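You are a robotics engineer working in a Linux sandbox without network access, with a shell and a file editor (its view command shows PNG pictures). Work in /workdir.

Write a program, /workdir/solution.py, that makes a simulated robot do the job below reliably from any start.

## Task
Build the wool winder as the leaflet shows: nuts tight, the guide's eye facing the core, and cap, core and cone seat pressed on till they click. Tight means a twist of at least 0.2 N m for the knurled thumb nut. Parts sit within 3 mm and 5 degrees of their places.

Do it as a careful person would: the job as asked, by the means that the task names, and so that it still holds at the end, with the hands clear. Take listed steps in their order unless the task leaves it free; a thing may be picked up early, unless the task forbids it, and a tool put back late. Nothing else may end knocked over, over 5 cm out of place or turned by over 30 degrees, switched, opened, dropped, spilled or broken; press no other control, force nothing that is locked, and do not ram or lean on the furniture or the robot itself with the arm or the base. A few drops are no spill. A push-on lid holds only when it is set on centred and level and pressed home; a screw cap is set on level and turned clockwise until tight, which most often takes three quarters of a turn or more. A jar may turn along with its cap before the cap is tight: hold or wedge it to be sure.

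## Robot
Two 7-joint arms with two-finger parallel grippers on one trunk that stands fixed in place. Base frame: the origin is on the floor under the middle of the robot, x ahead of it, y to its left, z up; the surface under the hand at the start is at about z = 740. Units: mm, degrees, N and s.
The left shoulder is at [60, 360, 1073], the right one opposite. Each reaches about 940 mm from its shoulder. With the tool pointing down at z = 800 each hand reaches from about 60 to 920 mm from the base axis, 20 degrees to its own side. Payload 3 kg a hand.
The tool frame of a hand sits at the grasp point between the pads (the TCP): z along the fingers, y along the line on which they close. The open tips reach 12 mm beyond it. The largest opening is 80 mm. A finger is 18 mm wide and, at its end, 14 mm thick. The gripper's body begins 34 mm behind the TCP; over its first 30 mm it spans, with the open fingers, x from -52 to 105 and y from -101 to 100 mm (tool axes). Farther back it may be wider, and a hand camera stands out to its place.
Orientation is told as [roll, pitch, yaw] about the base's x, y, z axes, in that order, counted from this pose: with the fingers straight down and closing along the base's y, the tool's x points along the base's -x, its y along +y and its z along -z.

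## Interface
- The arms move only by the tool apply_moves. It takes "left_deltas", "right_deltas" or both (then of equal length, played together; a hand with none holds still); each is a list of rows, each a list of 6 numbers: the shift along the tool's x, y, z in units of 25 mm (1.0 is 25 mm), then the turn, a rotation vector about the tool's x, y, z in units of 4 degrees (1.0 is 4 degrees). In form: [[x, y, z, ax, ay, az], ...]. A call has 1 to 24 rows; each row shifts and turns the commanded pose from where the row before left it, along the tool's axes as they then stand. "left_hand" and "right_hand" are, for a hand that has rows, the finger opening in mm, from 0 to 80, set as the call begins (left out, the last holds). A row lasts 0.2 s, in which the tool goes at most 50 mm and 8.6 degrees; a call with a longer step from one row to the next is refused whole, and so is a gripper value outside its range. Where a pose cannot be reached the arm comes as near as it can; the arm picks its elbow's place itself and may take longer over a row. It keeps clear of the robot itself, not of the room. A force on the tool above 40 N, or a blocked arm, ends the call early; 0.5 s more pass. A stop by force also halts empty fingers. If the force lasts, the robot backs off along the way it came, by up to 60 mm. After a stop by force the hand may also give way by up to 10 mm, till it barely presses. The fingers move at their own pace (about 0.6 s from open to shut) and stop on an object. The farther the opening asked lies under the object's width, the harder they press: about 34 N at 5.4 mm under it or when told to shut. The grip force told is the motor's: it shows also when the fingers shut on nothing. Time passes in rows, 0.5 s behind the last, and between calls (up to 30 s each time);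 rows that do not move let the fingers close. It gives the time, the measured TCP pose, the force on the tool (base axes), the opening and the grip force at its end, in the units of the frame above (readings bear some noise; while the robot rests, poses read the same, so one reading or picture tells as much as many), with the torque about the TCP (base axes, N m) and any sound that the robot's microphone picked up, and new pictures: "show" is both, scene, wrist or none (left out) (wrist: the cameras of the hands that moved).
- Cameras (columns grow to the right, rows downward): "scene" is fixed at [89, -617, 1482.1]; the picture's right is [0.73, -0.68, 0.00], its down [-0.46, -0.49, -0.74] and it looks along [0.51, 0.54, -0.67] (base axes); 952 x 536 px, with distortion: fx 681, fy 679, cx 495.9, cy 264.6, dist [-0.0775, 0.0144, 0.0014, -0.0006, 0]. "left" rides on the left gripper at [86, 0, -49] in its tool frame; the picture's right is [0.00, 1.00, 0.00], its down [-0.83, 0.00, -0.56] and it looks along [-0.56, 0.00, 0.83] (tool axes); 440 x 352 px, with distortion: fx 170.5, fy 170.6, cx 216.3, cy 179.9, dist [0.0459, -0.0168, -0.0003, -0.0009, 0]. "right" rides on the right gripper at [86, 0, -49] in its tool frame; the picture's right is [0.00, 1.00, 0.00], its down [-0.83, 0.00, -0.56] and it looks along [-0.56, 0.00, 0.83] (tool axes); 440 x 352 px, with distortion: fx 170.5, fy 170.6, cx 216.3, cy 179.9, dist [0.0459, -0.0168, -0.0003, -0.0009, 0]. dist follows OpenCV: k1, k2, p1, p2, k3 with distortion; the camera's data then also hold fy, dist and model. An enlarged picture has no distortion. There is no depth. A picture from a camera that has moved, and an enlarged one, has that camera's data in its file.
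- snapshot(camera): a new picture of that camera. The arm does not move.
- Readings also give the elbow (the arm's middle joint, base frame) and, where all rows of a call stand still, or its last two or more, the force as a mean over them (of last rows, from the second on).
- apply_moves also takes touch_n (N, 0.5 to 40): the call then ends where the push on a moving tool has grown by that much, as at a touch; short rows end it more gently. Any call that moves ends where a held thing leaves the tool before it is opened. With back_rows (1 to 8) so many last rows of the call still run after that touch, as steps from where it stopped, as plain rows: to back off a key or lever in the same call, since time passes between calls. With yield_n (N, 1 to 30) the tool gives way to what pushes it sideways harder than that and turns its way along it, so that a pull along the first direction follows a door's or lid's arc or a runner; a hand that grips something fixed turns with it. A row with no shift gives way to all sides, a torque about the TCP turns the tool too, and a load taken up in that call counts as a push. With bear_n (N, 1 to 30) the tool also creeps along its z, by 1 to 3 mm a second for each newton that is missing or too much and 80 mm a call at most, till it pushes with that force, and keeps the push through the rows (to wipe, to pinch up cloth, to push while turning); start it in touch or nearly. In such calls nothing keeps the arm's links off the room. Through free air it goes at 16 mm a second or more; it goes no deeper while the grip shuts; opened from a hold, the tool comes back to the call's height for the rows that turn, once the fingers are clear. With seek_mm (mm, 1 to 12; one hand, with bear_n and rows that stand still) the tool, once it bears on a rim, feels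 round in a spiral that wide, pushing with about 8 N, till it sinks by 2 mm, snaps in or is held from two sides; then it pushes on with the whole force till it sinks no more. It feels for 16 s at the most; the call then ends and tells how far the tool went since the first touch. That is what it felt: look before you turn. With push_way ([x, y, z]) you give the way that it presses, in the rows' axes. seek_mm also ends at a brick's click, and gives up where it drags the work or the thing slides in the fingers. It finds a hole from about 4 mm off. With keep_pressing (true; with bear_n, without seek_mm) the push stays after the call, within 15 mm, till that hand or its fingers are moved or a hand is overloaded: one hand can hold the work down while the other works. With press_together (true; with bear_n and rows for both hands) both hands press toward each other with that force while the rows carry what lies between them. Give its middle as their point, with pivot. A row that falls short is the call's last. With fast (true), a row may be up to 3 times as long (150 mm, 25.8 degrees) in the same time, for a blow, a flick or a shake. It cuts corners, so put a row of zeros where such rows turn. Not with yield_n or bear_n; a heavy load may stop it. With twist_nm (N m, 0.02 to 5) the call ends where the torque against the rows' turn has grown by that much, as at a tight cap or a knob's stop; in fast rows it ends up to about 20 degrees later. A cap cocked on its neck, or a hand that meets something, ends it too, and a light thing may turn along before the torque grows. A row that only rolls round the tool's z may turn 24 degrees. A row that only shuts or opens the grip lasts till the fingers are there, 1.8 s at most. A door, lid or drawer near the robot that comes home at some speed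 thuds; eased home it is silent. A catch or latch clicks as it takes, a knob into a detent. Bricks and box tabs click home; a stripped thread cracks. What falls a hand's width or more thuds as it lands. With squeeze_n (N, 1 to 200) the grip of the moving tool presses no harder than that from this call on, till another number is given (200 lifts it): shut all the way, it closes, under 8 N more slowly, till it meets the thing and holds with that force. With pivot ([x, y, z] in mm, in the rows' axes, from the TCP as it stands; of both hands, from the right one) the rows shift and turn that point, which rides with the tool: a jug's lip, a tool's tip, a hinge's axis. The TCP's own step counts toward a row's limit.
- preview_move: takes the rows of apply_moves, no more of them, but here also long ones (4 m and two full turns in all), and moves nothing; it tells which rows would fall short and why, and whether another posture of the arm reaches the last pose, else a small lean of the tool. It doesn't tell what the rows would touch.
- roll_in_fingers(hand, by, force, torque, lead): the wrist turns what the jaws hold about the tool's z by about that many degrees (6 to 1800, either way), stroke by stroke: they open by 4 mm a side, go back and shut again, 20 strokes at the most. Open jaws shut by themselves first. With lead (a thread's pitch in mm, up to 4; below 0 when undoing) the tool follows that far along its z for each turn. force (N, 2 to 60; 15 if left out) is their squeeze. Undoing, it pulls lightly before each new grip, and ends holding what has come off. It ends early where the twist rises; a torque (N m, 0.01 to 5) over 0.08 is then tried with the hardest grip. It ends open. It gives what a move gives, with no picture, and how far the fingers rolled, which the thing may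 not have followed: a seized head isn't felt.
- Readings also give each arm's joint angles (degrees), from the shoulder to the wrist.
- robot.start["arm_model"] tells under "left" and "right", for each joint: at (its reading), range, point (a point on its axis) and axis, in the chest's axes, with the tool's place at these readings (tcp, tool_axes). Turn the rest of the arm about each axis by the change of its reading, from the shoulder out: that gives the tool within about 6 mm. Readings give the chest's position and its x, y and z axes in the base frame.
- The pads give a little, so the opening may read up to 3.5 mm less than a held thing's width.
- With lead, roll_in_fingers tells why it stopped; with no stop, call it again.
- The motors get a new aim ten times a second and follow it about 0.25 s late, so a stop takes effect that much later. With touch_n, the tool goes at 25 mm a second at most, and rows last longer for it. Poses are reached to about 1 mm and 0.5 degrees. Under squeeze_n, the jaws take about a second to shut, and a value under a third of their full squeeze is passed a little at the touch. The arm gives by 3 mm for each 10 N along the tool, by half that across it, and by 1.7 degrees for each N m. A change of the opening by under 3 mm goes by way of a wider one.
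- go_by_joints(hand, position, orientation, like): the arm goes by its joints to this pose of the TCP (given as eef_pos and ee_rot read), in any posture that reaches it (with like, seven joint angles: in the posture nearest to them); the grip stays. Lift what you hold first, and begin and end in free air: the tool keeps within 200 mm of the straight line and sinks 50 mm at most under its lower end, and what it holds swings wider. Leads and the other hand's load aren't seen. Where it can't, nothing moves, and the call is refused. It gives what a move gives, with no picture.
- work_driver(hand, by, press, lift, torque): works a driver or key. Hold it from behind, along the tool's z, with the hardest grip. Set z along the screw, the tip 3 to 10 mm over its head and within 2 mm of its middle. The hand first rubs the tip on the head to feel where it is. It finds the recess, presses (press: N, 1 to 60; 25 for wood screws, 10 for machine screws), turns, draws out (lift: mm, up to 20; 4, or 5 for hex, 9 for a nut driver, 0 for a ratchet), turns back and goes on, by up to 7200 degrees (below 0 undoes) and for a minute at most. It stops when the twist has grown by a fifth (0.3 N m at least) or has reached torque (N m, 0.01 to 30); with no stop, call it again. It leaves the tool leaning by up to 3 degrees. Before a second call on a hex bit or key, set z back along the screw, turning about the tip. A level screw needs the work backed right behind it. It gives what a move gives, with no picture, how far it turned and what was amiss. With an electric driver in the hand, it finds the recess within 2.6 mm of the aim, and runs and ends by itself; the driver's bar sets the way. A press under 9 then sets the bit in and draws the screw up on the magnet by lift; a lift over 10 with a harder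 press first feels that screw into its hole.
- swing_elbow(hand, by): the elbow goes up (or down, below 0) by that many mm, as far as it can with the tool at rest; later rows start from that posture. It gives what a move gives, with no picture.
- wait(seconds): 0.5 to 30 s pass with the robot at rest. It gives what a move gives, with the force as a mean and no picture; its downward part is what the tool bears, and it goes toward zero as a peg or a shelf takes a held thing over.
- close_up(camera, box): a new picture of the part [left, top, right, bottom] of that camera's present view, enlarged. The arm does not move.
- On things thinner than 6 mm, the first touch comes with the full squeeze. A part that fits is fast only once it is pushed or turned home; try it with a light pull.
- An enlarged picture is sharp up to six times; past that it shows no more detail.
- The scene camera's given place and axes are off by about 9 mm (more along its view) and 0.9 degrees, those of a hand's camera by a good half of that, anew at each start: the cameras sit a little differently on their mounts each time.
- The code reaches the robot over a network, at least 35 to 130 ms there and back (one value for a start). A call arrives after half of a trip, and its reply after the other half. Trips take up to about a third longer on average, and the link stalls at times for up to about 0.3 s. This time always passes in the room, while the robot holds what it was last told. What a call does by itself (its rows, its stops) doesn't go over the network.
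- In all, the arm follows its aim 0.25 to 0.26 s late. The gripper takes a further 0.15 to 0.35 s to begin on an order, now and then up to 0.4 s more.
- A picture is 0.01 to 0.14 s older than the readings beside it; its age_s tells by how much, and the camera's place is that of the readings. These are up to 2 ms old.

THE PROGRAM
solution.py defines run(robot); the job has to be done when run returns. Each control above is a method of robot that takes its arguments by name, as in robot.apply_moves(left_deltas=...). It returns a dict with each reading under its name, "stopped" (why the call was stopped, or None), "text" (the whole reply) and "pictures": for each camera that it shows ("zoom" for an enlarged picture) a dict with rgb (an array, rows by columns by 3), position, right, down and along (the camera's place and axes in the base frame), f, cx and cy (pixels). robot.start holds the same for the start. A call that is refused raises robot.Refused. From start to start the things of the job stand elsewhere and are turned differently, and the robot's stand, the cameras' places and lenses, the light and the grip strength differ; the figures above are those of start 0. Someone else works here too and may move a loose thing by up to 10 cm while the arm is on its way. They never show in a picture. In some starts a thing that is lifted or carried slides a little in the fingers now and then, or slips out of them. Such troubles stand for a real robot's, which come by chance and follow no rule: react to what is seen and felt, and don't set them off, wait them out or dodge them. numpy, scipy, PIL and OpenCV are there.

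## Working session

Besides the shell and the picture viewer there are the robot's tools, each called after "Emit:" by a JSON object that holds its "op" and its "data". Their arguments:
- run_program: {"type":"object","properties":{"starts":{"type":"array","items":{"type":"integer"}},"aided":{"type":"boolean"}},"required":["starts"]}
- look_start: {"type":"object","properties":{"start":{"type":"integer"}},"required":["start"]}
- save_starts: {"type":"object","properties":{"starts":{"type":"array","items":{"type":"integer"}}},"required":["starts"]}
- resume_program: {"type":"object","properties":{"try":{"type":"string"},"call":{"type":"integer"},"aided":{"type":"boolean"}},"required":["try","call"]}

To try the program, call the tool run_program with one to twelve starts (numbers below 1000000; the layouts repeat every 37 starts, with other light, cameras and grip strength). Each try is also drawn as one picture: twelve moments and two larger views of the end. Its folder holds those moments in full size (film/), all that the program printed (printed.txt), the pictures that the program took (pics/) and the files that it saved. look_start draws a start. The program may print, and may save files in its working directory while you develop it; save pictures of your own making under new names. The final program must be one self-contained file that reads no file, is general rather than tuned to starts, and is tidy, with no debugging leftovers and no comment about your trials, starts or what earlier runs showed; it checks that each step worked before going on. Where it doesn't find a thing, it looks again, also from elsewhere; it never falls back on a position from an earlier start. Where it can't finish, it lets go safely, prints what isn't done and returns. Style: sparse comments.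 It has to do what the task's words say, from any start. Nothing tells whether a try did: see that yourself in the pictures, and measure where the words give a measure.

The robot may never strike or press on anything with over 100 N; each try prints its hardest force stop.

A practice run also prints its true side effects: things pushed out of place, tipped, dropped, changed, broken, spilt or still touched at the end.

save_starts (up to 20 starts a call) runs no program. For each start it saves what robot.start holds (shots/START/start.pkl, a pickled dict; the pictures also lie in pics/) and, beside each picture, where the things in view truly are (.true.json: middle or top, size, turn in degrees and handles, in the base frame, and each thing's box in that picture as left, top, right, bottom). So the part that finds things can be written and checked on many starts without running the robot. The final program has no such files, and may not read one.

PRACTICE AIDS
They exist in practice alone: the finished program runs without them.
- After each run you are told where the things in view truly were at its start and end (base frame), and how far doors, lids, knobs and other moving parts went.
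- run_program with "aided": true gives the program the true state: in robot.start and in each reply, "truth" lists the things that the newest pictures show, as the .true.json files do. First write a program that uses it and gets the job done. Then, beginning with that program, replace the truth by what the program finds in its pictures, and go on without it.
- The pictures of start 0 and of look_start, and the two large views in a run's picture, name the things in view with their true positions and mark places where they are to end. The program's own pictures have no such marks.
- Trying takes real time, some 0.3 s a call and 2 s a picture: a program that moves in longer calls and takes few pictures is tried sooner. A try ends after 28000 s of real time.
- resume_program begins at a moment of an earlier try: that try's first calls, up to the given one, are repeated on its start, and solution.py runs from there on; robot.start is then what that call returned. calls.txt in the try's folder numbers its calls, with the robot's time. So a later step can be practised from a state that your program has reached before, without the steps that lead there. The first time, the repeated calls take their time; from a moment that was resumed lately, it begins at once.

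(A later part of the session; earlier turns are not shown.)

```bash
cd /workdir/dev; sed -n 330,774p m_job.py
```

```text
    def put_aside(self, thing):
        move = self.take(thing)
        if move:
            self.set_down(move.arm, move.goal)

    def take(self, thing, seat=None):
        """Takes a thing for a seat; gives the move, or None if the thing turns out to be of another kind."""
        world, kind = self.world, seat.kind if seat else thing.kind
        for _ in range(3):
            if not world.lies_plainly(thing) and not thing.views and not world.study(thing):
                break
            if kind not in thing.scores:
                return None
            thing.kind = kind
            move = self.plan(thing, seat, world.arms)
            if move is None:
                if seat and self.make_room(thing):
                    continue
                if self.tries > 1 and world.level(thing.centre) != TABLE + 7 and np.ptp(thing.corners[:, 2]) < 60:
                    with contextlib.suppress(Trouble):
                        self.drag(thing)
                break
            world.travel(move.arm, backed(thing.pose @ move.grip.inv, 42), max(move.width + SLACK + 8, 50))
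            if world.examine(move.arm.look(thing.corners, 13), thing):
                move = thing.kind is kind and self.plan(thing, seat, [move.arm])
                if move:
                    return self.grasp(thing, move)
            elif thing.views or not world.study(thing):
                break
        self.forget(thing)
        raise Trouble(f'the {kind.name} could not be taken')

    def grasp(self, thing, move):
        arm, tool = move.arm, thing.pose @ move.grip.inv
        note('grasp', arm.side, thing.kind.name, 'tcp in part', move.grip.inv.p, 'lean', lean_of(tool.R), 'roll',
             arm.posture(tool.p, tool.R), 'q7', arm.joints[6])
        if norm(tool.inv(arm.aim.p)[:2]) > 3 or norm(turn_of(tool.R.T @ arm.aim.R)) > 4:
            self.world.travel(arm, backed(tool, 42), move.width + SLACK)
        arm.rebase()
        arm.go(backed(tool, 28), move.width + SLACK, mm=14)
        thing.views, thing.taken_from = [], thing.pose
        self.close_on(thing, move)
        if thing.seat:
            thing.seat.thing, thing.seat.done, thing.seat = None, False, None
        return move

    def close_on(self, thing, move):
        arm, pose = move.arm, thing.pose
        tool = pose @ move.grip.inv
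        self.world.misses.append(tool)
        touched = not arm.go(tool, mm=5, touch_n=12)
        if norm(arm.pose.p - tool.p) > 6 or touched and tool.inv(arm.pose.p)[2] < -1.5:
            raise Trouble(f'the arm met something at the {thing.kind.name}')
        if touched:
            arm.go(backed(arm.pose, 1))
        arm.pause(opening=0, squeeze_n=200)
        note('  shut', arm.width, 'error', arm.pose.p - tool.p, 'force', arm.force)
        if not max(move.width - 5, 2) < arm.width < move.width + 1.8:
            arm.pause(opening=move.width + SLACK)
            raise Trouble(f'the fingers did not get the {thing.kind.name}')
        self.world.misses.pop()
        arm.load, arm.held_width = thing, arm.width
        arm.grip = move.grip.shifted((arm.pose.inv(pose.p) - move.grip.p) * [1, 0, 1])

    def feel_load(self, arm, view, depth_known=False):
        """Fits how the load sits in the fingers."""
        kind, tool = arm.load.kind, view.hand[1]
        pose, ways = tool @ arm.grip, tool.R.T[::2] * [[1], [not depth_known]]
        spreads = (0.4, 0.25, 0.1 if depth_known else 0.8, 0.3, 1.2, 1.5 if kind.round else 0.7)
        self.world.shade([view], arm.load)
        fits = []
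        for tilt, radius in ((0, 0.8), (24, 9.0), (72, 16.0)):
            poses = [pose.turned(tool.R[:, 1] * a, tool.p) for a in range(-tilt, tilt + 1, 4)]
            found = refine([view], kind, snap(view, kind, poses, radius, ways), spreads, tool.R)
            toll = bool(tilt) * (0.06 + 0.005 * min(norm(turn_of(found.R @ pose.R.T)), 20))
            fits.append((support([view], kind, found) - toll, found))
            fit, found = max(fits, key=by_first)
            if tilt and fit > 0.3 * kind.clarity:
                note('  load', [round(float(f), 2) for f, _ in fits], (found(kind.middle) - pose(kind.middle)) @ tool.R,
                     turn_of(found.R @ pose.R.T) @ tool.R)
                arm.grip, arm.load.pose = tool.inv @ found, found
                return
        note('  load unseen', [round(float(f), 2) for f, _ in fits])

    def bring(self, arm, pose):
        """Moves the load to a pose nearby, making up for what the arm lacks."""
        tool = pose @ arm.grip.inv
        arm.go(tool, mm=20)
        for _ in range(2):
            if norm((arm.pose.p - tool.p)[:2]) > 0.45 or norm(turn_of(tool.R.T @ arm.pose.R)) > 0.5:
                arm.rebase()
                arm.go(tool)

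    def lower(self, arm, height, force=7.0, step=4.0):
        """Lowers the load's middle to a height or till it touches; gives how much is left."""
        arm.go(arm.aim.raised(height - arm.load.centre[2]), mm=step, touch_n=force)
        return arm.load.centre[2] - height

    def let_go(self, arm, back=42.0):
        arm.load = None
        arm.pause(opening=arm.held_width + SLACK)
        above = arm.pose.raised(12 * (lean_of(arm.pose.R) < 35))
        arm.go([above, backed(above, back - above.inv(arm.pose.p)[2])], mm=16)

    def set_down(self, arm, goal=None):
        thing = arm.load
        goal = goal or Planner(self.world, thing).place(arm, self.free_spots(thing)) or thing.taken_from
        self.world.travel(arm, goal.raised(15) @ arm.grip.inv)
        self.feel_load(arm, arm.look(thing.corners))
        self.bring(arm, goal.raised(10))
        left = self.lower(arm, goal(thing.kind.middle)[2] - 4, 4.0)
        note('set down', thing.kind.name, left - 4, thing.centre)
        self.let_go(arm)
        thing.pose = goal.shifted((thing.centre - goal(thing.kind.middle)) * [1, 1, 0])

    def meet(self, arm, seconds, opening, apart=0.0):
        """Brings the hands face to face over the table; seconds are the other one's choices in this one's frame."""
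        world, other, terrain, options = self.world, self.world.other(arm), self.world.terrain(), []
        for second in seconds:
            cloud = thinned(np.r_[hand_cloud(arm.width), arm.grip(arm.load.kind.cloud), second(hand_cloud(80))], 11)
            facing = swing(unit(UP - second.axis), [0, -arm.sign, 0])
            for x, y, spin in itertools.product((430, 500, 570), (-100, 0, 100), range(0, 360, 30)):
                tool = Pose([x, y, TABLE], turn([0, spin, 0]) @ facing)
                wrists = [hand.wrist(pose.p, pose.R) for hand, pose in ((arm, tool), (other, tool @ second))]
                tool = tool.raised(20 - terrain.gap(np.vstack([tool(cloud), *wrists]), True))
                tools = (tool, backed(tool @ second, apart))
                cost = sum(20 * hand.strain(pose.p, pose.R) + 12 * hand.effort(pose) + lean_of(pose.R)
                           for hand, pose in zip((arm, other), tools))
                options.append((cost + tool.p[2], tools))
        for cost, (tool, second) in sorted(options, key=by_first)[:40]:
            if np.isfinite(cost) and arm.would_reach(tool) and other.would_reach(backed(second, 60), second):
                note('meeting', tool.p, tool.axis, tool.R[:, 0], second.p, second.axis, second.R[:, 0])
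                world.travel(other, backed(second, 60 * bool(apart)), opening, alone=False)
                return world.travel(arm, tool, alone=False)
        raise Trouble('the hands cannot meet')

    def hand_over(self, giver, move):
        """Turns a thing over by passing it to the other hand."""
        thing, taker = giver.load, move.arm
        self.meet(giver, [giver.grip @ move.grip.inv], move.width + SLACK, 40)
        self.feel_load(giver, giver.look(thing.corners))
        taker.rebase()
        taker.go(backed(thing.pose @ move.grip.inv, 28), mm=14)
        self.close_on(thing, move)
        self.let_go(giver, 90)

    # fitting

    def aim(self, arm, seat, goal, check=True):
        """Looks past the load at its seat and the parts there, and gives the pose in which it will fit."""
        world, thing, kind = self.world, arm.load, seat.kind
        tool = goal.raised(seat.entry + 11 - seat.height - seat.drop) @ arm.grip.inv
        way, spare = (world.base.pose.R[:, 1], 50) if kind is COVER else (unit(tool.R[:, 0] * [1, 1, 0]), 16)
        aside = tool.shifted(-way * (((goal(kind.corners) - goal.p) @ way).max() + spare))
        usable = np.isfinite(arm.strain(aside.p, aside.R)) and world.terrain().gap(
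            aside(np.r_[hand_cloud(arm.width), arm.grip(kind.cloud)])) > 4
        world.travel(arm, aside if usable else tool)
        beneath = [other for other in self.seats if other.thing and not self.locked(other) and seat.covers(other)
                   and (kind is COVER or other.at == seat.at)]
        top = self.spot(seat).raised(seat.entry - seat.height).p
        view = arm.look(np.r_[thing.corners, [top, top - 25 * UP] + [other.thing.centre for other in beneath]], 14)
        self.feel_load(arm, view)
        shift = np.zeros(3)
        if usable:
            world.shade([view], Thing(CAP, Pose(top)), [world.base])
            shift = refine([view], BASE, arm.base, (0.7, 0.7, 0.01, 0.001, 0.001, 0.001)).p - arm.base.p
        note('  base shift', usable, shift)
        if kind in KEYED:
            self.verify(view, self.seated(KEYED[kind][0]))
        doubtful = [other for other in beneath if check and (self.verify(view, other.thing) or 1) < DOUBTFUL]
        if doubtful:
            self.inspect(doubtful)
            return self.aim(arm, seat, goal, False)
        return self.nearest(seat, thing.pose).shifted(shift + arm.base.p - world.base.pose.p)

    def nearest(self, seat, pose):
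        goal = min((goal for goal, _ in self.goals(seat)), key=lambda goal: norm(turn_of(goal.R.T @ pose.R)))
        free = seat.kind.round and seat.kind not in KEYED
        return Pose(goal.p, swing(pose.axis, goal.axis) @ pose.R) if free else goal

    def verify(self, view, thing):
        """How well a picture shows a thing on its seat; None if it cannot tell."""
        kind = thing.kind
        view.blockers = []
        whole = len(Edges(view, kind.shape, thing.pose).points)
        self.world.shade([view], thing)
        if len(Edges(view, kind.shape, thing.pose).points) < max(20, 0.3 * whole):
            return None
        start = snap(view, kind, spins(kind, thing.pose, 1.5) if kind.round else spins(kind, thing.pose, 2, 20), 1.5)
        pose = refine([view], kind, start, (0.7, 0.7, 0.7, 0.2, 0.2, 3))
        fit = support([view], kind, pose) / kind.clarity
        note('  verify', kind.name, fit, pose.p - thing.pose.p, 'turn', wrap(pose.yaw - thing.pose.yaw))
        if fit > LIKELY:
            thing.pose = Pose(thing.pose.p, rot_z(pose.yaw - thing.pose.yaw) @ thing.pose.R)
        return fit

    def insert(self, arm, seat, goal):
        thing, kind = arm.load, seat.kind
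        middle = goal(kind.middle)[2]
        self.bring(arm, goal.raised(seat.entry + 5 - seat.height - seat.drop))
        depth = {'screw': 7.0, 'press': 6.0}.get(seat.finish, 2.0)
        step = KEYED[kind][1] if kind in KEYED else 0
        wiggles = iter(step * np.array([0.15, -0.3, 0.45, -0.6]))
        for _ in range(8):
            left = self.lower(arm, middle - 1.5 * (not seat.drop)) - 1.5 * (not seat.drop)
            note('  lowered', left, 'force', arm.force, 'off', (thing.pose.p - goal.p)[:2])
            if left < depth:
                return
            self.seek(arm)
            before, left = left, thing.centre[2] - middle
            note('  sought', left, 'force', arm.force, 'off', (thing.pose.p - goal.p)[:2], arm.text.split('\n')[0][:150])
            if norm((thing.centre - goal(kind.middle))[:2]) > 5.8:
                break
            if left < depth:
                return
            if left > before - 1.5:
                angle = next(wiggles, None) if step and left < 14 else None
                if angle is None:
                    break
                arm.go([arm.pose.raised(3), goal.raised(left + 3).turned(UP * (wrap(thing.pose.yaw - goal.yaw) + angle))
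                        @ arm.grip.inv])
        arm.go(arm.pose.raised(seat.entry + 12 - seat.height - left), mm=10)
        raise Trouble(f'the {kind.name} did not go on')

    def plug(self, arm, seat, goal):
        """Feels for the guide's socket with light touches, since a push would slide its eye in the fingers."""
        thing, depth = arm.load, seat.entry - seat.height
        for offset in PROBES:
            self.bring(arm, goal.raised(depth + 6).shifted(arm.aim.R[:, :2] @ offset))
            left = self.lower(arm, goal(GUIDE.middle)[2] - 1.5, 4.0, 1.1) - 1.5
            note('  plug', offset, left, 'force', arm.force, 'off', (thing.pose.p - goal.p)[:2])
            if left < 5:
                return
            on_rim = abs(left - depth) < 5
            arm.grip = arm.pose.inv @ thing.pose.raised((depth - left) * on_rim)
            arm.go(arm.aim.raised(max(depth - left, 0) + 6), mm=10)
            self.feel_load(arm, arm.look(thing.corners), on_rim)
        raise Trouble('the yarn guide did not go in')

    def seek(self, arm):
        down = arm.aim.R.T @ -UP
        arm.pause(2, bear_n=8, seek_mm=4, **({'push_way': down.tolist()} if down[2] < 0.999 else {}))

    def fit(self, seat):
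        thing = self.loose(seat.kind)
        move = self.take(thing, seat)
        if move is None:
            return
        arm, goal = move.arm, move.goal
        if move.then:
            self.hand_over(arm, move.then)
            arm = move.then.arm
            goal = Planner(self.world, thing).place(arm, self.goals(seat)) if seat.kind is GUIDE else None
        if not goal or not (move.seat or move.then):
            return self.set_down(arm, goal)
        if seat.kind is PLATTER:
            self.read_socket(arm)
            goal = self.nearest(seat, goal @ move.grip.inv @ arm.grip)
        goal = self.aim(arm, seat, goal)
        clicks = arm.clicks
        (self.plug if seat.kind is GUIDE else self.insert)(arm, seat, goal)
        above = thing.centre[2] - goal(seat.kind.middle)[2] if seat.finish else -seat.drop
        turned = wrap(thing.pose.yaw - goal.yaw) * seat.kind.round
        self.let_go(arm)
        thing.pose, thing.seat, seat.thing = goal.raised(above).turned(UP * turned), seat, thing
        seat.done = seat.finish is None or seat.finish == 'press' and arm.clicks > clicks
        if (self.verify(arm.look(thing.corners), thing) or 0) < SURE:
            self.inspect([seat])

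    def inspect(self, seats):
        """Looks, from several sides if need be, whether the parts on these seats are there."""
        views = []
        for thing in [seat.thing for seat in seats if seat.thing]:
            fits, own = [self.verify(view, thing) for view in views if view.scale(thing.centre) > 2.5], []
            while max(fits := list(filter(None, fits)), default=0) < SURE and len(own) < (3 if fits else 1):
                own.append(self.world.visit(thing.centre, 160, 60, seen_from=own, pitches=(20, 35, 0), thing=thing))
                fits.append(self.verify(own[-1], thing))
            views += own
            if fits and max(fits) < SURE and np.mean(fits) < LIKELY:
                self.forget(thing)
                raise Trouble(f'the {thing.kind.name} is not on its seat')

    def read_socket(self, arm):
        """Shows the platter's underside to the other hand, to learn how its hexagon is turned."""
        other, thing, upright = self.world.other(arm), arm.load, arm.aim
        turns = [arm.grip.R @ rot_z(a) @ turn([0, 16, 0]) for a in range(0, 360, 90)]
        self.meet(arm, [Pose(arm.grip.p - R @ (170 * LENS.axis + LENS.p), R) for R in turns], 80)
        view = other.look(thing.corners, 6)
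        pose = refine([view], PLATTER, snap(view, PLATTER, [thing.pose], 8.0, view.pose.R.T[:2]), (2, 2, 2, 3, 3, 3))
        turns = spins(SOCKET_RIM, pose, 1.0)
        fits = [support([view], SOCKET_RIM, snap(view, SOCKET_RIM, [p], 1.0, view.pose.R.T[:2])) for p in turns]
        pose = refine([view], SOCKET_RIM, turns[int(np.argmax(fits))], (1, 1, 1, 2, 2, 2))
        note('socket', support([view], PLATTER, pose), max(fits), np.median(fits), pose.p - thing.pose.p)
        arm.grip = arm.grip @ Pose(R=rot_z((thing.pose.inv @ pose).yaw))
        self.world.park(other)
        self.world.travel(arm, Pose(arm.aim.p, upright.R))

    def press(self, seat):
        """Presses a part home with the shut fingertips."""
        world, thing = self.world, seat.thing
        home = self.spot(seat).p
        top = home + UP * (thing.kind.height + 12)
        arm, tool = self.fingertips(world.terrain(thing), [top], 4)
        world.travel(arm, tool.raised(thing.pose.p[2] - home[2] + 8))
        arm.pause(opening=0)
        clicks = arm.clicks
        for force in (30, 38):
            arm.go(tool.raised(-14), mm=1.5, touch_n=force)
            above = arm.pose.p[2] - top[2]
            note('  pressed', above, arm.force, [x for x in arm.text.split('\n') if 'heard' in x])
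            arm.go(tool.raised(30), mm=20)
            if above < -3:
                self.forget(thing)
                raise Trouble(f'the {thing.kind.name} is not on its seat')
            if arm.clicks > clicks:
                break
        if arm.clicks <= clicks and above > 2:
            raise Trouble(f'the {thing.kind.name} did not click')
        thing.pose, seat.done = Pose(home, thing.pose.R), True

    def sweep(self, seat):
        """The arm that can turn farthest on a nut in one stroke, and the turns between which it can."""
        terrain, options, yaws = self.world.terrain(), [], np.arange(-180, 180, 4)
        tools = [pointing_down(self.spot(seat).p + UP * NUT_GRIP, yaw) for yaw in yaws]
        clear = np.array([terrain.gap(np.r_[tool.shifted((5, 5, 0))(HAND_CLOUD), tool.shifted((-5, 5, 0))(HAND_CLOUD),
                                            tool.shifted((0, -7, 0))(HAND_CLOUD)]) > 4 for tool in tools])
        for arm in self.world.arms:
            free = clear & (arm.strain(*stacked(tools)) < 2.2)
            for ok, run in itertools.groupby((arm.sign * arm.posture(*stacked(tools))[1]).argsort(), free.__getitem__):
                run = list(run)
                if ok:
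                    options.append((4 * len(run) - 4 - 12 * arm.effort(tools[run[-1]]), arm, yaws[run[-1]], 4 * len(run) - 4))
        return max(options, key=by_first)[1:]

    def screw(self, seat):
        """Runs a nut down in long strokes with a light grip, and tries it with the hardest where it gets stiff."""
        thing, (arm, yaw, span) = seat.thing, self.sweep(seat)
        note('screw', arm.side, yaw, span, thing.pose.p - self.spot(seat).p)
        width, home, strokes = NUT.holds[0].width, self.spot(seat), int(3400 / span)

        def turn_back():
            turned = wrap(yaw - arm.pose.yaw + 10) + 170
            thing.pose = thing.pose.raised(-min(turned / 360, thing.pose.p[2] - home.p[2]))
            note('  stroke', turned, 'z', arm.pose.p[2] - TABLE - NUT_GRIP, 'w', arm.width, arm.force, arm.torque, arm.stopped)
            arm.pause(opening=width + 7, squeeze_n=200)
            arm.roll(-turned)
            arm.go(pointing_down(thing.pose.p + UP * NUT_GRIP, yaw))

        self.world.travel(arm, pointing_down(thing.pose.p + UP * (NUT_GRIP + 25), yaw), width + SLACK)
        arm.go(arm.aim.raised(-25), mm=5, touch_n=10)
        for stroke in range(strokes):
            arm.pause(opening=0, squeeze_n=12)
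            arm.go(arm.aim.raised(-span / 360))
            running = arm.roll(span, twist_nm=0.1)
            turn_back()
            for torque in TIGHT * (not running or stroke == strokes - 1):
                if arm.tighten(min(span, 100), torque):
                    arm.go(backed(arm.pose, 42), mm=20)
                    thing.pose, seat.done = home, True
                    return
                turn_back()
        raise Trouble('the nut is not tight yet')

    def recover(self, trouble):
        """Frees the hands after a step that went wrong."""
        for arm in self.world.arms:
            arm.rebase()
            if arm.load and isinstance(trouble, Slipped):
                thing, arm.load = arm.load, None
                self.forget(thing)
            if not arm.load and self.world.terrain().gap(arm.pose(hand_cloud(arm.width)), True) < 20:
                arm.go(backed(arm.pose, 45), mm=15)
        if isinstance(trouble, Blocked):
            for arm in self.world.arms:
                high = arm.pose.raised(max(TABLE + 270 - arm.pose.p[2], 0))
                arm.go([high, high.shifted((min(640 - high.p[0], 0), 0, 0))], mm=30)
                arm.unwind()

    def step(self):
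        """Does the next thing that the job needs; tells whether there was any."""
        world = self.world
        clicks, self.clicks = self.clicks, sum(arm.clicks for arm in world.arms)
        for seat in self.seats:
            seat.done &= seat.finish != 'press' or self.clicks >= clicks  # a pop: one of them has come loose
        holding = [arm for arm in world.arms if arm.load]
        seat = next((seat for seat in self.seats if not seat.done), None)
        wound = [arm for arm in world.arms if arm.wound and norm(arm.pose.p - arm.park.p) > 40]
        if not world.surveyed:
            world.survey(self.tries)
        elif holding:
            self.set_down(holding[0])
        elif wound:
            world.park(wound[0])
        elif seat is None:
            self.inspect([seat for seat in self.seats if not self.locked(seat)])
            for arm in world.arms:
                world.park(arm)
            return False
        elif seat.thing:
            getattr(self, seat.finish)(seat)
        elif above := [other for other in self.seats if other.thing and other.covers(seat)]:
            self.put_aside(above[-1].thing)
        else:
            self.fit(seat)
        return True

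    def locked(self, seat):
        return any((other.finish == 'screw' and other.thing or other.finish and other.done)
                   and (other is seat or other.covers(seat)) for other in self.seats)

    def build(self):
        trouble, record = None, 0
        while self.tries < PATIENCE:
            try:
                if trouble:
                    self.recover(trouble)
                trouble = None
                if not self.step():
                    return
            except self.failures as error:
                trouble = error
                note('TROUBLE', repr(trouble), [(a.side, a.pose.p, a.stopped) for a in self.world.arms])
            done = sum(seat.done for seat in self.seats)
            self.tries, record = (0, done) if done > record else (self.tries + 1, record)
        self.give_up(trouble)

    def give_up(self, trouble):
        with contextlib.suppress(*self.failures):
            self.recover(trouble)
        for arm in self.world.arms:
            with contextlib.suppress(*self.failures):
                if arm.load:
                    self.set_down(arm)
            with contextlib.suppress(*self.failures):
                if arm.load:
                    self.lower(arm, TABLE, 4.0)
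                    self.let_go(arm)
                self.world.park(arm)
        left = [seat.kind.name for seat in self.seats if not seat.done]
        print(f'Stopped: {trouble or "too many steps"}. Not done:', ', '.join(left) or 'the last check')


def run(robot):
    Job(robot).build()
```

```bash
cd /workdir/dev; sed -n 1,300p m_world.py
```

```text
# ---------------------------------------------------------------- the table

class Thing:
    def __init__(self, kind, pose):
        self.kind, self.pose, self.seat, self.taken_from = kind, pose, None, None
        self.scores, self.blob, self.views, self.hinders = {kind: 0.0}, None, [], None

    @property
    def centre(self):
        return self.pose(self.kind.middle)

    @property
    def corners(self):
        return self.pose(self.kind.corners)

    def accounts_for(self, other):
        inner = other.pose(0.7 * (other.kind.cloud[::7] - other.kind.middle) + other.kind.middle)
        return (self.kind.shape.distance(self.pose.inv(inner)).min() < 0
                or other.kind.colours[0] in self.kind.colours + self.kind.trim
                and other.blob.view.silhouette(self.kind.shape, self.pose)[other.blob.mask].mean() > 0.6)


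class Grid:
    CORNER, EXTENT = np.array([100.0, -950.0]), np.array([1200.0, 1900.0])

    def __init__(self, cell):
        self.cell, self.size = cell, (self.EXTENT / cell).astype(int)

    def cells(self, points):
        index = np.clip(((points[..., :2] - self.CORNER) / self.cell + 0.5).astype(int), 0, self.size - 1)
        return index[..., 0], index[..., 1]

    def spots(self, index):
        return self.CORNER + np.asarray(index) * self.cell


class Terrain(Grid):
    """The height of whatever stands on each spot of the table, widened a little and a lot."""

    def __init__(self, things):
        super().__init__(1.5)
        heights = np.full(self.size, TABLE, np.float32)
        for thing in things:
            points = thing.pose(thing.kind.cloud)
            np.maximum.at(heights, self.cells(points), points[:, 2].astype(np.float32))
        self.near = cv2.dilate(heights, disc_of(2))
        self.wide = cv2.dilate(self.near, disc_of(8))

    def room(self, points, level=TABLE):
        """How far these points are from whatever stands higher than a level."""
        free = (self.near < level + 1).view(np.uint8)
        return cv2.distanceTransform(free, cv2.DIST_L2, 3)[self.cells(points)] * self.cell

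    def gap(self, points, wide=False):
        return (points[..., 2] - (self.wide if wide else self.near)[self.cells(points)]).min(-1)


class Plan(Grid):
    """Pictures laid together on a level plane."""

    def __init__(self, views, height, mask_of):
        super().__init__(3.5)
        points = at_height(self.spots(np.indices(self.size).reshape(2, -1).T), TABLE + height)
        total, count = np.zeros((2, *self.size), np.float32)
        for view in views:
            pixels = view.project(points).reshape(*self.size, 2).astype(np.float32)
            shown = ~view.silhouette(*view.hand)
            total += cv2.remap((mask_of(view) & shown).astype(np.float32), pixels, None, cv2.INTER_LINEAR)
            count += cv2.remap(shown.astype(np.float32), pixels, None, cv2.INTER_LINEAR)
        self.share = total / np.maximum(count, 0.01)

    def outline(self):
        solid = cv2.morphologyEx((self.share > 0.4).astype(np.uint8), cv2.MORPH_OPEN, disc_of(3))
        contour = max(cv2.findContours(solid, cv2.RETR_EXTERNAL, cv2.CHAIN_APPROX_SIMPLE)[0], key=cv2.contourArea)
        return self.spots(cv2.convexHull(contour)[:, 0, ::-1])

    def match(self, inner, outer, yaws):
        """The pose on the table at which one rectangle is filled best, and a wider one around it least."""
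        half, best = int(np.linalg.norm(outer, axis=1).max() / self.cell) + 1, []
        spots = (np.indices((2 * half + 1,) * 2).transpose(1, 2, 0) - half) * self.cell
        for yaw in yaws:
            local = spots @ rot_z(yaw)[:2, :2]
            body, rim = (((local > box[0]) & (local < box[2])).all(-1) for box in (inner, outer))
            rim &= ~body
            score = cv2.filter2D(self.share, -1, body / body.sum() - rim / rim.sum())
            best.append((score.max(), yaw, self.spots(np.unravel_index(score.argmax(), score.shape))))
        score, yaw, spot = max(best, key=by_first)
        return Pose([*spot, TABLE], rot_z(yaw)) if score > 0.45 else None


def find_plate(views, kind, outline, top, mask_of, lift=0.0):
    """The two poses, end for end, of a flat oblong thing."""
    middle = np.r_[outline.mean(0), -lift]
    inner = outline - middle[:2]
    pose = Plan(views, top + lift, mask_of).match(inner, inner + 12 * np.sign(inner), range(0, 180, 5))
    if pose is None:
        raise Trouble(f'the {kind.name} is not in sight')
    return [pose @ Pose(R=rot_z(a)) @ Pose(-middle) for a in (0, 180)]


def best_views(views, kind, pose, count=4):
    corners, middle = pose(kind.corners[::3]), pose(kind.middle)
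    merits = [(view.shows(corners) and view.sees(corners), view.scale(middle), view) for view in views]
    return [view for share, scale, view in sorted(merits, key=lambda m: -m[0] ** 3 * m[1]) if share > 0.3][:count]


def settle(views, kind, pose, radius=8.0, reaches=(3, 1.6, 0.9, 0.6)):
    """Fits a thing that rests on a level surface; gives how well it fits, and the pose."""
    views = best_views(views, kind, pose)
    if not views:
        return 0.0, pose
    upright = angle_between(pose.axis, UP) < 3
    if upright and kind.round:
        poses = spins(kind, pose, 2.0)
    else:
        poses = [pose.turned(UP * a, pose(kind.middle)) for a in np.arange(-4, 5) * 50 / max(kind.radius, 25)]
    lean = 0.01 if upright else 2.0
    pose = refine(views, kind, snap(views[0], kind, poses, radius), (3, 3, 0.15, lean, lean, 3), reaches=reaches)
    return support(views, kind, pose), pose


def meeting_point(views, pixels):
    """The point nearest to the rays through these pixels."""
    across = [np.eye(3) - np.outer(d, d) for d in (unit(view.rays(at)) for view, at in zip(views, pixels))]
    return np.linalg.solve(sum(across), sum(A @ view.pose.p for A, view in zip(across, views)))


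def fill_with_cover(signs, pose):
    """Moves the cover's face over the pixels that speak for it (1) and off those that speak against it (-1)."""
    outline = at_height(COVER_OUTLINE, 3) - COVER.middle
    face, wider = patch(*outline[[0, 1, 3, 2]], 8), outline + np.sign(outline) * [5, 5, 0]
    rim = np.vstack([np.linspace(a, b, int(norm(b - a) / 6)) for a, b in zip(wider, np.roll(wider, 1, 0))])
    centre, random = pose(COVER.middle), np.random.default_rng(0)
    mean, spread = np.zeros(6), np.diag([15, 15, 20, 22, 10, 8]) ** 2
    for _ in range(16):
        x = random.multivariate_normal(mean, spread, 400)
        R = pose.R @ Rotation.from_rotvec(x[:, 3:], degrees=True).as_matrix()
        points, score = np.r_[face, rim] @ R.transpose(0, 2, 1) + centre + x[:, None, :3], 0
        for view, sign in signs.items():
            seen = cv2.remap(sign, np.float32(view.project(points)), None, cv2.INTER_LINEAR)
            score += seen[:, :len(face)].mean(1) - 0.6 * np.maximum(seen[:, len(face):], 0).mean(1)
        best = x[score.argsort()[-50:]]
        mean, spread = best.mean(0), 0.3 * spread + 0.7 * np.cov(best.T)
    return pose.turned(pose.R @ mean[3:], centre).shifted(mean[:3])


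def fit_cover(views, pose):
    """The better of the cover's two fits, end for end; only its small hole tells them apart."""
    ends = [refine(views, COVER, end, (4, 4, 4, 5, 5, 5), reaches=WIDE)
            for end in (pose, pose.turned(pose.axis * 180, pose(COVER.middle)))]
    return max(((support(views, COVER, end), end) for end in ends), key=by_first)


def orientations(kind):
    count = 160 if kind.round else 90
    z = 1 - (2 * np.arange(count) + 1) / count
    a = np.arange(count) * np.pi * (3 - np.sqrt(5))
    axes = np.r_[[UP], np.c_[np.sqrt(1 - z * z) * np.cos(a), np.sqrt(1 - z * z) * np.sin(a), z], [-UP]]
    turns = [0] if kind.round else range(0, kind.period, 24)
    return [swing(UP, axis) @ rot_z(t) for axis in axes if axis[2] > -0.1 or not kind.flips for t in turns]


def fit_freely(blobs, kind):
    """Fits a thing that may lie in any way to its patches in pictures from different sides."""
    eyes, views = [blob.view for blob in blobs], list(dict.fromkeys(blob.view for blob in blobs))
    centre = meeting_point(eyes, [blob.centre for blob in blobs])

    def sunk(pose):
        return max(TABLE - 1.5 - pose(kind.corners)[:, 2].min(), 0)

    def overlap(pose):
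        return np.mean([blob.overlap(kind, pose) for blob in blobs]) - sunk(pose) / 100

    def centred(pose):
        shown = [blob.shown(kind, pose) for blob in blobs]
        if all(mask.any() for mask in shown):
            pose = pose.shifted(centre - meeting_point(eyes, [centre_of(mask) for mask in shown]))
        return overlap(pose), pose

    def best(turns, count):
        poses = [Pose(centre - R @ kind.mass, R) for R in turns]
        for keep in (8, 3, 1):
            poses = [pose for _, pose in sorted(map(centred, poses), key=by_first)[-keep * count:]]
        return poses

    def climbed(pose):
        top = overlap(pose)
        for step, way in itertools.product((4, 3, 3, 2, 1.5, 1), np.r_[np.eye(6), -np.eye(6)]):
            trial = pose.turned(2 * step * pose.R @ way[3:], pose(kind.mass)).shifted(step * way[:3])
            top, pose = max((top, pose), (overlap(trial), trial), key=by_first)
        return pose

    def fitted(pose):
        pose = snap(views[0], kind, spins(kind, pose, 3.0) if kind.round else [pose], 4.0, views[0].pose.R.T[:2])
        pose = refine(views, kind, pose, (4, 4, 4, 10, 10, 10), reaches=WIDE)
        fit = support(views, kind, pose) - sunk(pose) / 10
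        return fit + 0.7 * overlap(pose), fit, pose

    starts = best(orientations(kind), 6) + best([rot_z(a) @ R for R in kind.rests for a in range(0, 360, 12)
                                                 if not (a and kind.round and abs(R[2, 2]) > 0.99)], 4)
    starts += best([R for R in kind.rests if kind.round and abs(R[2, 2]) > 0.99], 2)
    found = max(map(fitted, starts), key=by_first)
    if found[1] < 0.6 * kind.clarity:
        found = max(found, *(fitted(climbed(pose)) for pose in starts), key=by_first)
    for _ in range(2 * (kind is GUIDE)):
        pose = found[2]
        twins = [pose.turned(pose.R[:, 0] * a, pose(GUIDE.mass)) @ Pose(R=rot_z(b)) for a in (0, 180) for b in (0, 90)]
        found = max(found, *map(fitted, twins), *(fitted(climbed(twin)) for twin in twins), key=by_first)
    return found[1:]


class World:
    """The two arms and what they have seen."""

    def __init__(self, robot):
        self.robot, self.arms = robot, [Arm(robot, 'left'), Arm(robot, 'right')]
        self.things, self.base, self.table, self.rack, self.surveyed = [], None, None, None, False
        self.misses = []

    def other(self, arm):
        return self.arms[arm is self.arms[0]]

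    def parts(self, kind=None):
        return [thing for thing in self.things if thing.kind in ([kind] if kind else PARTS)]

    def terrain(self, *without):
        held = [arm.load for arm in self.arms]
        return Terrain([thing for thing in self.things if thing not in held and thing not in without])

    # moving

    def route(self, arm, goal, opening):
        """A path over and around the things on the table; a load is kept low."""
        terrain, cloud = self.terrain(), hand_cloud(max(opening, arm.width))
        if arm.load:
            cloud = np.r_[cloud, arm.grip(arm.load.kind.cloud)]
        line, R = stacked(arm.glide(arm.aim, goal))
        span = (line[-1] - line[0]) * [1, 1, 0]
        t, near = np.linspace(0, 1, len(line)), norm(span) < 25 and len(line) < 12
        clouds, options = (cloud if near else thinned(cloud, 11)) @ R.transpose(0, 2, 1), []
        clouds = np.concatenate([clouds, arm.wrist(line, R) - line[:, None]], 1)
        for bow, skew in [(0, 1)] + list(itertools.product((-0.4, -0.2, 0.2, 0.4), (0.6, 1, 1.7))) * (norm(span) > 70):
            p = line + np.outer(np.sin(np.pi * t ** skew) * bow, np.cross(span, UP))
            z = p[:, 2] - terrain.gap(clouds + p[:, None], not near) + (3 if near else 14 if arm.load else 22)
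            if not arm.load or near:
                z = np.maximum(z, np.maximum(p[:, 2], TABLE + 110 * (norm(span) > 70)))
            z = np.r_[line[0, 2], ndimage.maximum_filter1d(z, 1 if near else 7), line[-1, 2]]
            p[:, 2] = np.minimum(np.maximum.accumulate(z), np.maximum.accumulate(z[::-1])[::-1])[1:-1]
            length = np.linalg.norm(np.diff(p, axis=0), axis=1).sum()
            beyond = np.isinf(arm.strain(p, R)).sum() + (p[:, 0] < 260).sum()
            options.append((length * (1 + (p[:, 2].mean() - TABLE) / 60) + 300 * abs(bow) + 2000 * beyond, p))
        p = min(options, key=by_first)[1]
        if p[:, 2].max() > TABLE + 480:
            raise Trouble('there is no clear way')
        path = [Pose(*pose) for pose in zip(p, R)]
        return path[:1] * int(p[0, 2] > line[0, 2] + 4) + path + path[-1:] * int(p[-1, 2] > line[-1, 2] + 4) + [goal]

    def travel(self, arm, goal, opening=None, alone=True):
        if alone:
            self.park(self.other(arm))
        path = self.route(arm, goal, arm.width if opening is None else opening)
        if not arm.go(path, opening, mm=32 if arm.load else 48):
            raise Blocked(f'the {arm.side} arm did not get through')

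    def park(self, arm):
        if norm(arm.pose.p - arm.park.p) > 40:
            self.travel(arm, arm.park, alone=False)
            if arm.wound and not arm.load:
                note('unwind', arm.side, arm.joints)
                arm.unwind()

    def vantage(self, arms, centre, distance, seen_from=(), pitches=(0, 20, -18), facing=None, thing=None):
        """An arm and a pose for it whose camera sees a point, from a new side."""
        terrain, cloud, options = self.terrain(), thinned(hand_cloud(80), 11), []
        for arm, yaw, pitch, far in itertools.product(arms, range(0, 360, 20), pitches, (1, 1.35, 1.8)):
            R = pointing_down(centre, yaw, pitch).R
            sight = R @ LENS.axis
            tool = Pose(centre - sight * distance * far - R @ LENS.p, R)
            cost = arm.strain(tool.p, R) + 4 * (far - 1) + 0.3 * (pitch != pitches[0]) + arm.effort(tool)
            if np.isfinite(cost) and terrain.gap(np.r_[tool(cloud), arm.wrist(tool.p, R)], True) > 10:
                cost += sum(max(55 - angle_between(sight, centre - view.pose.p), 0) / 5 for view in seen_from)
                cost += 0 if facing is None else abs(wrap(yaw - facing)) / 12
                if thing:
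                    cost += 6 * (1 - self.openness(thing, tool(LENS.p)))
                else:
                    cost += 4 * (terrain.gap(centre - np.outer(np.arange(40, distance, 3), sight)) < 0)
                options.append((cost, arm, tool))
        if not options:
            raise Trouble('no camera can get there')
        return min(options, key=by_first)[1:]

    def visit(self, centre, distance, radius, arms=None, **options):
        arm, tool = self.vantage(arms or [arm for arm in self.arms if not arm.load], centre, distance, **options)
        self.travel(arm, tool, 80)
        return arm.look(centre[None], radius)

    # looking
```

```bash
cd /workdir/dev; sed -n 300,578p m_world.py
```

```text
    def blockers(self, thing, eye, without=()):
        """The shapes and poses of the things that may hide a thing from an eye."""
        others = [other for other in self.things if other.kind.colours and other is not thing and other not in without]
        centres, radii = np.array([other.centre for other in others]), [other.kind.radius for other in others]
        ray = thing.centre + np.outer(np.linspace(0, 1, 25), eye - thing.centre)
        near = np.linalg.norm(ray[:, None] - centres, axis=2).min(0) - radii < thing.kind.radius
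        return [(other.kind.shape, other.pose) for other in itertools.compress(others, near)]

    def shade(self, views, thing, without=()):
        for view in views:
            view.blockers = [view.hand] + self.blockers(thing, view.pose.p, without)
        return views

    def openness(self, thing, eye):
        """The share of a thing's edges that no other thing hides from an eye."""
        points = thing.pose(thing.kind.shape.edges(thing.pose.inv(eye))[0][::4])
        hidden = [shape.hides(pose.inv(points), pose.inv(eye)) for shape, pose in self.blockers(thing, eye)]
        return 1 - np.any(hidden, 0).mean()

    def overview(self, attempt):
        """Pictures of the whole table, from other places at each attempt."""
        views, shift = [], ((0, 0), (70, -70), (-50, 60), (130, 20), (0, -140))[attempt % 5]
        for arm in self.arms:
            pictures = []
            for x, z, pitch, lefts in ((500, 1130, 24, (10, 218)), (600, 1080, 0, (20, 200))):
                tool = pointing_down([0, 0, 0], 0, pitch)
                tool = tool.shifted([x + shift[0], (290 + shift[1]) * arm.sign, z] - tool(LENS.p))
                self.travel(arm, tool, 80, alone=False)
                pictures += [arm.picture((left, 60, left + 220, 236)) for left in lefts]
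            if arm.base is None:
                arm.camera.balance(pictures)
            self.park(arm)
            views += pictures
        return views

    def calibrate(self, arm, views, base):
        """Fits the place of the hand's camera, and the base's, to pictures of the base from several sides."""
        outline = base(at_height(BASE_OUTLINE, PLATE))
        views = [view for view in views if view.camera is arm.camera]
        for u, yaw in ((20, 60), (60, -20), (120, -100), (50, -170)):
            centre = base([90 + arm.sign * (u - 90), -20, PLATE])
            views.append(self.visit(centre, 235, 135, [arm], pitches=(8, 0, 20), facing=arm.sign * yaw))
        used = [view for view in views if view.shows(np.r_[outline, [base.p]]) > 0.3]

        def fit(views, shape, reaches, x=None):
            def place(x):
                arm.camera.mount = x[:7]
                for view in views:
                    view.update()
                return base.turned(x[10:]).shifted(x[7:10])

            x = adjust(views, shape, place, (8, 8, 8, 1, 1, 1, 0.3, 20, 20, 0.2, 0.02, 0.02, 3), reaches, x)
            return x, place(x)

        bare = [view.showing(view.mask('table')) for view in used]
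        x, _ = fit(bare, Shape().outline(BASE_OUTLINE, PLATE / 2, 60), (24, 16, 10, 6, 4))
        _, arm.base = fit(used, BASE.shape, (5, 3.5, 2.5, 1.6, 1.1, 0.8, 0.6), x)
        for view in views:
            view.update()
        if support(used, BASE, arm.base) < 0.45:
            raise Trouble(f'the {arm.side} camera does not make out the base')
        return views

    def find_base(self, views):
        ends = find_plate(views, BASE, BASE_OUTLINE, PLATE, lambda view: view.mask('blue'))
        blue, label = Plan(views, PLATE, lambda view: view.mask('blue')), patch(*at_height(LABEL, 0)[[0, 1, 3, 2]], 3)
        self.base = Thing(BASE, min(ends, key=lambda pose: blue.share[blue.cells(pose(label))].mean()))

    def find_leaflet(self, views):
        self.table = Plan(views, 0, lambda view: view.mask('table')).outline()
        leaflet = Plan(views, 0, lambda view: ~view.mask('table')).match(
            rectangle(-210, 210, 0, 25), rectangle(-235, 235, -18, 10), np.arange(-111, -68, 3))
        if leaflet is None:
            raise Trouble('the leaflet is not in sight')
        self.things = [self.base, Thing(LEAFLET, leaflet), Thing(WALL, leaflet)]

    def find_holders(self, views):
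        """The cover on its stand and the guide in its rack."""
        ends = find_plate(views, RACK, rectangle(-30, 30, -20, 147), 7, lambda view: view.mask('wood', 'yellow'))
        self.rack = Thing(RACK, max((settle(views, RACK, pose) for pose in ends), key=by_first)[1])
        guides = [self.rack.pose @ Pose([0, 0, 8], rot_z(a)) for a in (0, 90)]
        guide = Thing(GUIDE, max(guides, key=lambda pose: support(views, GUIDE, pose)))
        ends = find_plate(views, COVER, COVER_OUTLINE, 6, lambda view: view.mask('plain') & ~self.covered(view)[0], 14.0)
        cover = max((settle(views, COVER, pose) for pose in ends), key=by_first)[1]
        self.things += [self.rack, guide, Thing(STAND, cover.raised(-14)), Thing(COVER, cover)]

    def find_cover(self, views, effort):
        """Looks for the cover, which may lie on other things and lean."""
        signs, fits = {}, []
        for view in views:
            (known, outside), (_, tone, bluish) = self.covered(view), view.sorted
            white = view.mask('plain') & (tone > 0.8) & ~bluish & ~outside
            signs[view] = np.float32(np.where(white, 1 - 0.6 * known, -1) * ~view.silhouette(*view.hand))
        for lift in (0, 25, 50):
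            with contextlib.suppress(Trouble):
                start = find_plate(views, COVER, COVER_OUTLINE, 6, lambda view: signs[view] > 0, lift)[0]
                near = best_views(self.shade(views, Thing(COVER, start)), COVER, start)
                pose = fill_with_cover({view: signs[view] for view in near}, start) if near else start
                fits.append((*fit_cover(near, pose), near))
        fit, pose, near = max(fits, key=lambda entry: entry[0], default=(0, None, None))
        note('cover', [round(float(f[0]), 2) for f in fits], pose and pose(COVER.middle), pose and pose.axis)
        if fit > 0.55 - 0.04 * effort:
            self.things.append(Thing(COVER, pose))
            self.things[-1].views = near

    def covered(self, view, *without):
        """The pixels that known things account for, and those off the table."""
        known = view.silhouette(*view.hand)
        for thing in self.things:
            kind = thing.kind
            if kind.colours and thing not in without and view.shows(thing.corners, -150):
                grow = disc_of(1 + min(view.scale(thing.centre), 8) * (6 if kind is LEAFLET else 1.5))
                parts = [(FITTINGS, ['plain'])] * (kind is BASE) + [(kind.shape, kind.colours + kind.trim)]
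                for shape, colours in parts:
                    grown = cv2.dilate(view.silhouette(shape, thing.pose).view(np.uint8), grow)
                    known |= grown.view(bool) & (view.mask(*colours) | view.sorted[2] & (kind is BASE))
        top = np.zeros((240, 380), np.uint8)
        grid = Grid(5.0)
        cv2.fillConvexPoly(top, np.array(grid.cells(self.table)).T[:, ::-1].astype(np.int32), 1)
        spots = view.on_level(np.indices(view.size[::-1]).transpose(1, 2, 0)[..., ::-1], TABLE)
        return known, cv2.erode(top, disc_of(1))[grid.cells(spots)] == 0

    def blobs(self, view, kind, known, outside, whole=False):
        mask, tone = view.mask(*kind.colours, *kind.trim * whole) & ~known & ~outside, view.sorted[1]
        mask &= (tone > 0.7 * kind.tone[0]) & (tone < 1.25 * kind.tone[1])
        scale = view.scale(view.on_level(view.size / 2, TABLE))
        solid = cv2.morphologyEx(mask.view(np.uint8), cv2.MORPH_OPEN, disc_of(max(1, 0.6 * scale)))
        solid = cv2.morphologyEx(solid, cv2.MORPH_CLOSE, disc_of(2.5 * scale))
        telling = ~known & ~outside & ~view.mask(*kind.trim * (not whole))
        for contour in cv2.findContours(solid, cv2.RETR_EXTERNAL, cv2.CHAIN_APPROX_SIMPLE)[0]:
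            area = cv2.contourArea(contour) / view.scale(view.on_level(contour[:, 0].mean(0), TABLE + 15)) ** 2
            if 0.12 * kind.areas[0] < area < 1.8 * kind.areas[1]:
                yield Blob(view, cv2.drawContours(np.zeros_like(solid), [contour], 0, 1, -1).view(bool), telling)

    def level(self, point, margin=0.0):
        for thing, outline, height in ((self.base, BASE_OUTLINE, PLATE), (self.rack, RACK.corners[:4, :2], 7)):
            q = thing.pose.inv(point)[:2]
            if ((q > outline[0] - margin) & (q < outline[2] + margin)).all():
                return TABLE + height
        return TABLE

    def lies_plainly(self, thing):
        """Whether a thing's height and lean go without saying."""
        low = thing.corners[:, 2].min() < TABLE + 2 and self.level(thing.centre, thing.kind.radius + 5) == TABLE
        return bool(thing.seat) or abs(thing.pose.axis[2]) > 0.998 and (low and thing.kind.round
                                                                        or thing.kind in (COVER, GUIDE))

    def guesses(self, blob, kind, tumbled):
        """The ways for a part of this kind to make a patch, with how well they cover it."""
        level, options = self.level(blob.view.on_level(blob.centre, TABLE + 20)), []
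        for R in kind.rests if tumbled or kind is CRANK else kind.rests[:1]:
            yaws = [0] if kind.round and abs(R[2, 2]) > 0.99 else range(0, 360, 24)
            poses = [blob.place(kind, Pose(R=rot_z(yaw)) @ kind.resting(R, level)) for yaw in yaws]
            options.append(max(((blob.overlap(kind, pose), pose) for pose in poses), key=by_first))
        options.sort(key=lambda option: -option[0])
        return [(overlap, pose, blob, kind) for overlap, pose in options[:3] if overlap > 0.75 * options[0][0]]

    def sightings(self, views, kinds, tumbled, without=()):
        """Parts of these kinds that the views may show, the likeliest first."""
        guesses, found = [], []
        for view in views:
            known, outside = self.covered(view, *without)
            for kind in kinds:
                for blob in self.blobs(view, kind, known, outside):
                    guesses += self.guesses(blob, kind, tumbled)
        tried = []
        for overlap, pose, blob, kind in sorted(guesses, key=lambda guess: -guess[0] * guess[2].view.shows(
                guess[1](guess[3].corners))):
            thing = Thing(kind, pose)
            if overlap < 0.25 or any(other.kind is kind and norm(other.centre - thing.centre) < 7
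                                     and angle_between(other.pose.axis, pose.axis) < 25 for other in tried):
                continue
            tried.append(Thing(kind, pose))
            near = best_views(self.shade(views, thing, without), kind, pose)
            if near and (kind is CRANK or overlap > 0.85
                         or support(near[:1], kind, snap(near[0], kind, [pose], 5.0)) > 0.15):
                fit, thing.pose = settle(near, kind, pose, 6.0, (1.6, 0.9))
                thing.scores[kind] = (fit + blob.overlap(kind, thing.pose) / 2) * blob.fits_tone(kind)
                thing.blob = blob
                found.append(thing)
        return sorted(found, key=lambda thing: -thing.scores[thing.kind] + 0.05 * (thing.pose.axis[2] < 0.9))

    def identify(self, views, tumbled=True, effort=0):
        """Adds the missing parts that the views show; look-alikes keep a score for each kind."""
        if self.lacks(COVER):
            self.find_cover(views, effort)
        unclear = []
        for coloured in (True, False):
            kinds = [kind for kind in PARTS
                     if (kind.colours[0] != 'plain') == coloured and kind is not COVER and self.lacks(kind)]
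            new = []
            for thing in self.sightings(views, kinds, tumbled) if kinds else ():
                kind, score = thing.kind, thing.scores[thing.kind]
                clash = [other for other in self.parts()
                         if norm(other.centre - thing.centre) < 130 and other.accounts_for(thing)]
                if not clash and score > (0.3 if coloured else 0.5) - 0.03 * effort and self.lacks(kind):
                    new.append(thing)
                    self.things.append(thing)
                    thing.scores = {**dict.fromkeys(alikes(kind), 0.0), kind: score}
                for other in clash:
                    if other in new and kind in other.scores:
                        other.scores[kind] = max(other.scores[kind], score)
            unclear += [thing for thing in new if thing.kind is CRANK and not self.study(thing)]
        self.things = [thing for thing in self.things if thing not in unclear]

    def lacks(self, kind):
        return sum(len(self.parts(other)) - other.count for other in alikes(kind)) < 0

    def survey(self, attempt=0):
        views = self.overview(attempt)
        self.find_base(views)
        self.find_leaflet(views)
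        views = [view for arm in self.arms for view in self.calibrate(arm, views, self.base.pose)]
        self.find_leaflet(views)
        self.base.pose = self.arms[0].base
        self.find_holders(views)
        self.identify(views, tumbled=False)
        self.surveyed = True
        return views

    def search(self, kind, near, effort):
        """Looks for a missing part: where it was last, then all over the table."""
        views = []
        for distance in (230, 330) if near is not None and not effort else ():
            views.append(self.visit(np.r_[near[:2], TABLE], distance, 0.62 * distance, seen_from=views,
                                    pitches=(20, 0, -18)))
            self.identify(views)
            if not self.lacks(kind):
                return
        self.identify(self.overview(effort + 1), effort=effort)

    def examine(self, view, thing):
        """Checks in a close picture what a thing is and where it lies."""
        views, fits = self.shade([view] + thing.views, thing), []
        if thing.views and thing.kind is COVER:
            fits.append((*fit_cover(views[:2], thing.pose), COVER))
        elif thing.views:
            pose = refine(views, thing.kind, thing.pose, (1, 1, 1, 2, 2, 2))
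            fits.append((support([view], thing.kind, pose), pose, thing.kind))
        else:
            for kind in alikes(thing.kind) if len(thing.scores) > 1 else [thing.kind]:
                pose = thing.pose.raised((thing.kind.height - kind.height) * min(thing.pose.axis[2], 0))
                fits.append((*settle(views, kind, pose, 10.0), kind))
        fit, pose, kind = max(fits, key=lambda entry: entry[0] / entry[2].clarity)
        note('examine', thing.kind.name, [(k.name, round(float(f), 2)) for f, _, k in fits], pose.p - thing.pose.p)
        if fit < 0.38 * kind.clarity or norm((pose.p - thing.pose.p)[:2]) > 5 and kind.round:
            return False
        thing.kind, thing.pose, thing.scores = kind, pose, {kind: 2.0}
        return True

    def patches(self, view, thing):
        """The patch that a thing makes in a picture, without and with its trim."""
        found, kind = [], thing.kind
        for whole in {False, bool(kind.trim)}:
            blobs = [(norm(blob.centre - view.project(thing.centre)) / view.scale(thing.centre), blob)
                     for blob in self.blobs(view, kind, *self.covered(view, thing), whole)]
            found += [blob for off, blob in sorted(blobs, key=by_first)[:1] if off < kind.radius + 15]
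        return found

    def study(self, thing):
        """Works out from several sides how a thing lies."""
        views, last, fits = [], [], [(0.0, None, None, None)]
        kinds = alikes(thing.kind) if thing.scores[thing.kind] < 2 else [thing.kind]
        while thing.kind is not COVER and len(views) < 4 and max(fits, key=by_first)[0] < 0.52:
            views.append(self.visit(thing.centre, 130 + thing.kind.radius, thing.kind.radius + 30, seen_from=views))
            blobs = self.patches(self.shade(views, thing)[-1], thing)
            for kind in kinds if blobs and last else ():
                fit, pose = fit_freely(last + blobs, kind)
                fits.append((fit / kind.clarity, pose, kind, [last[0].view, views[-1]]))
            last = blobs or last
        fit, pose, kind, views = max(fits, key=by_first)
        note('study', [(k.name, round(float(f), 2)) for f, _, k, _ in fits[1:]], pose and pose(kind.middle), pose and pose.axis)
        if fit < 0.42:
            return False
        if not kind.period:
            pose = pose @ Pose(R=rot_z(heading(pose.R[2])))
        thing.kind, thing.pose, thing.scores, thing.views = kind, pose, {kind: 2.0}, views
        return True
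```

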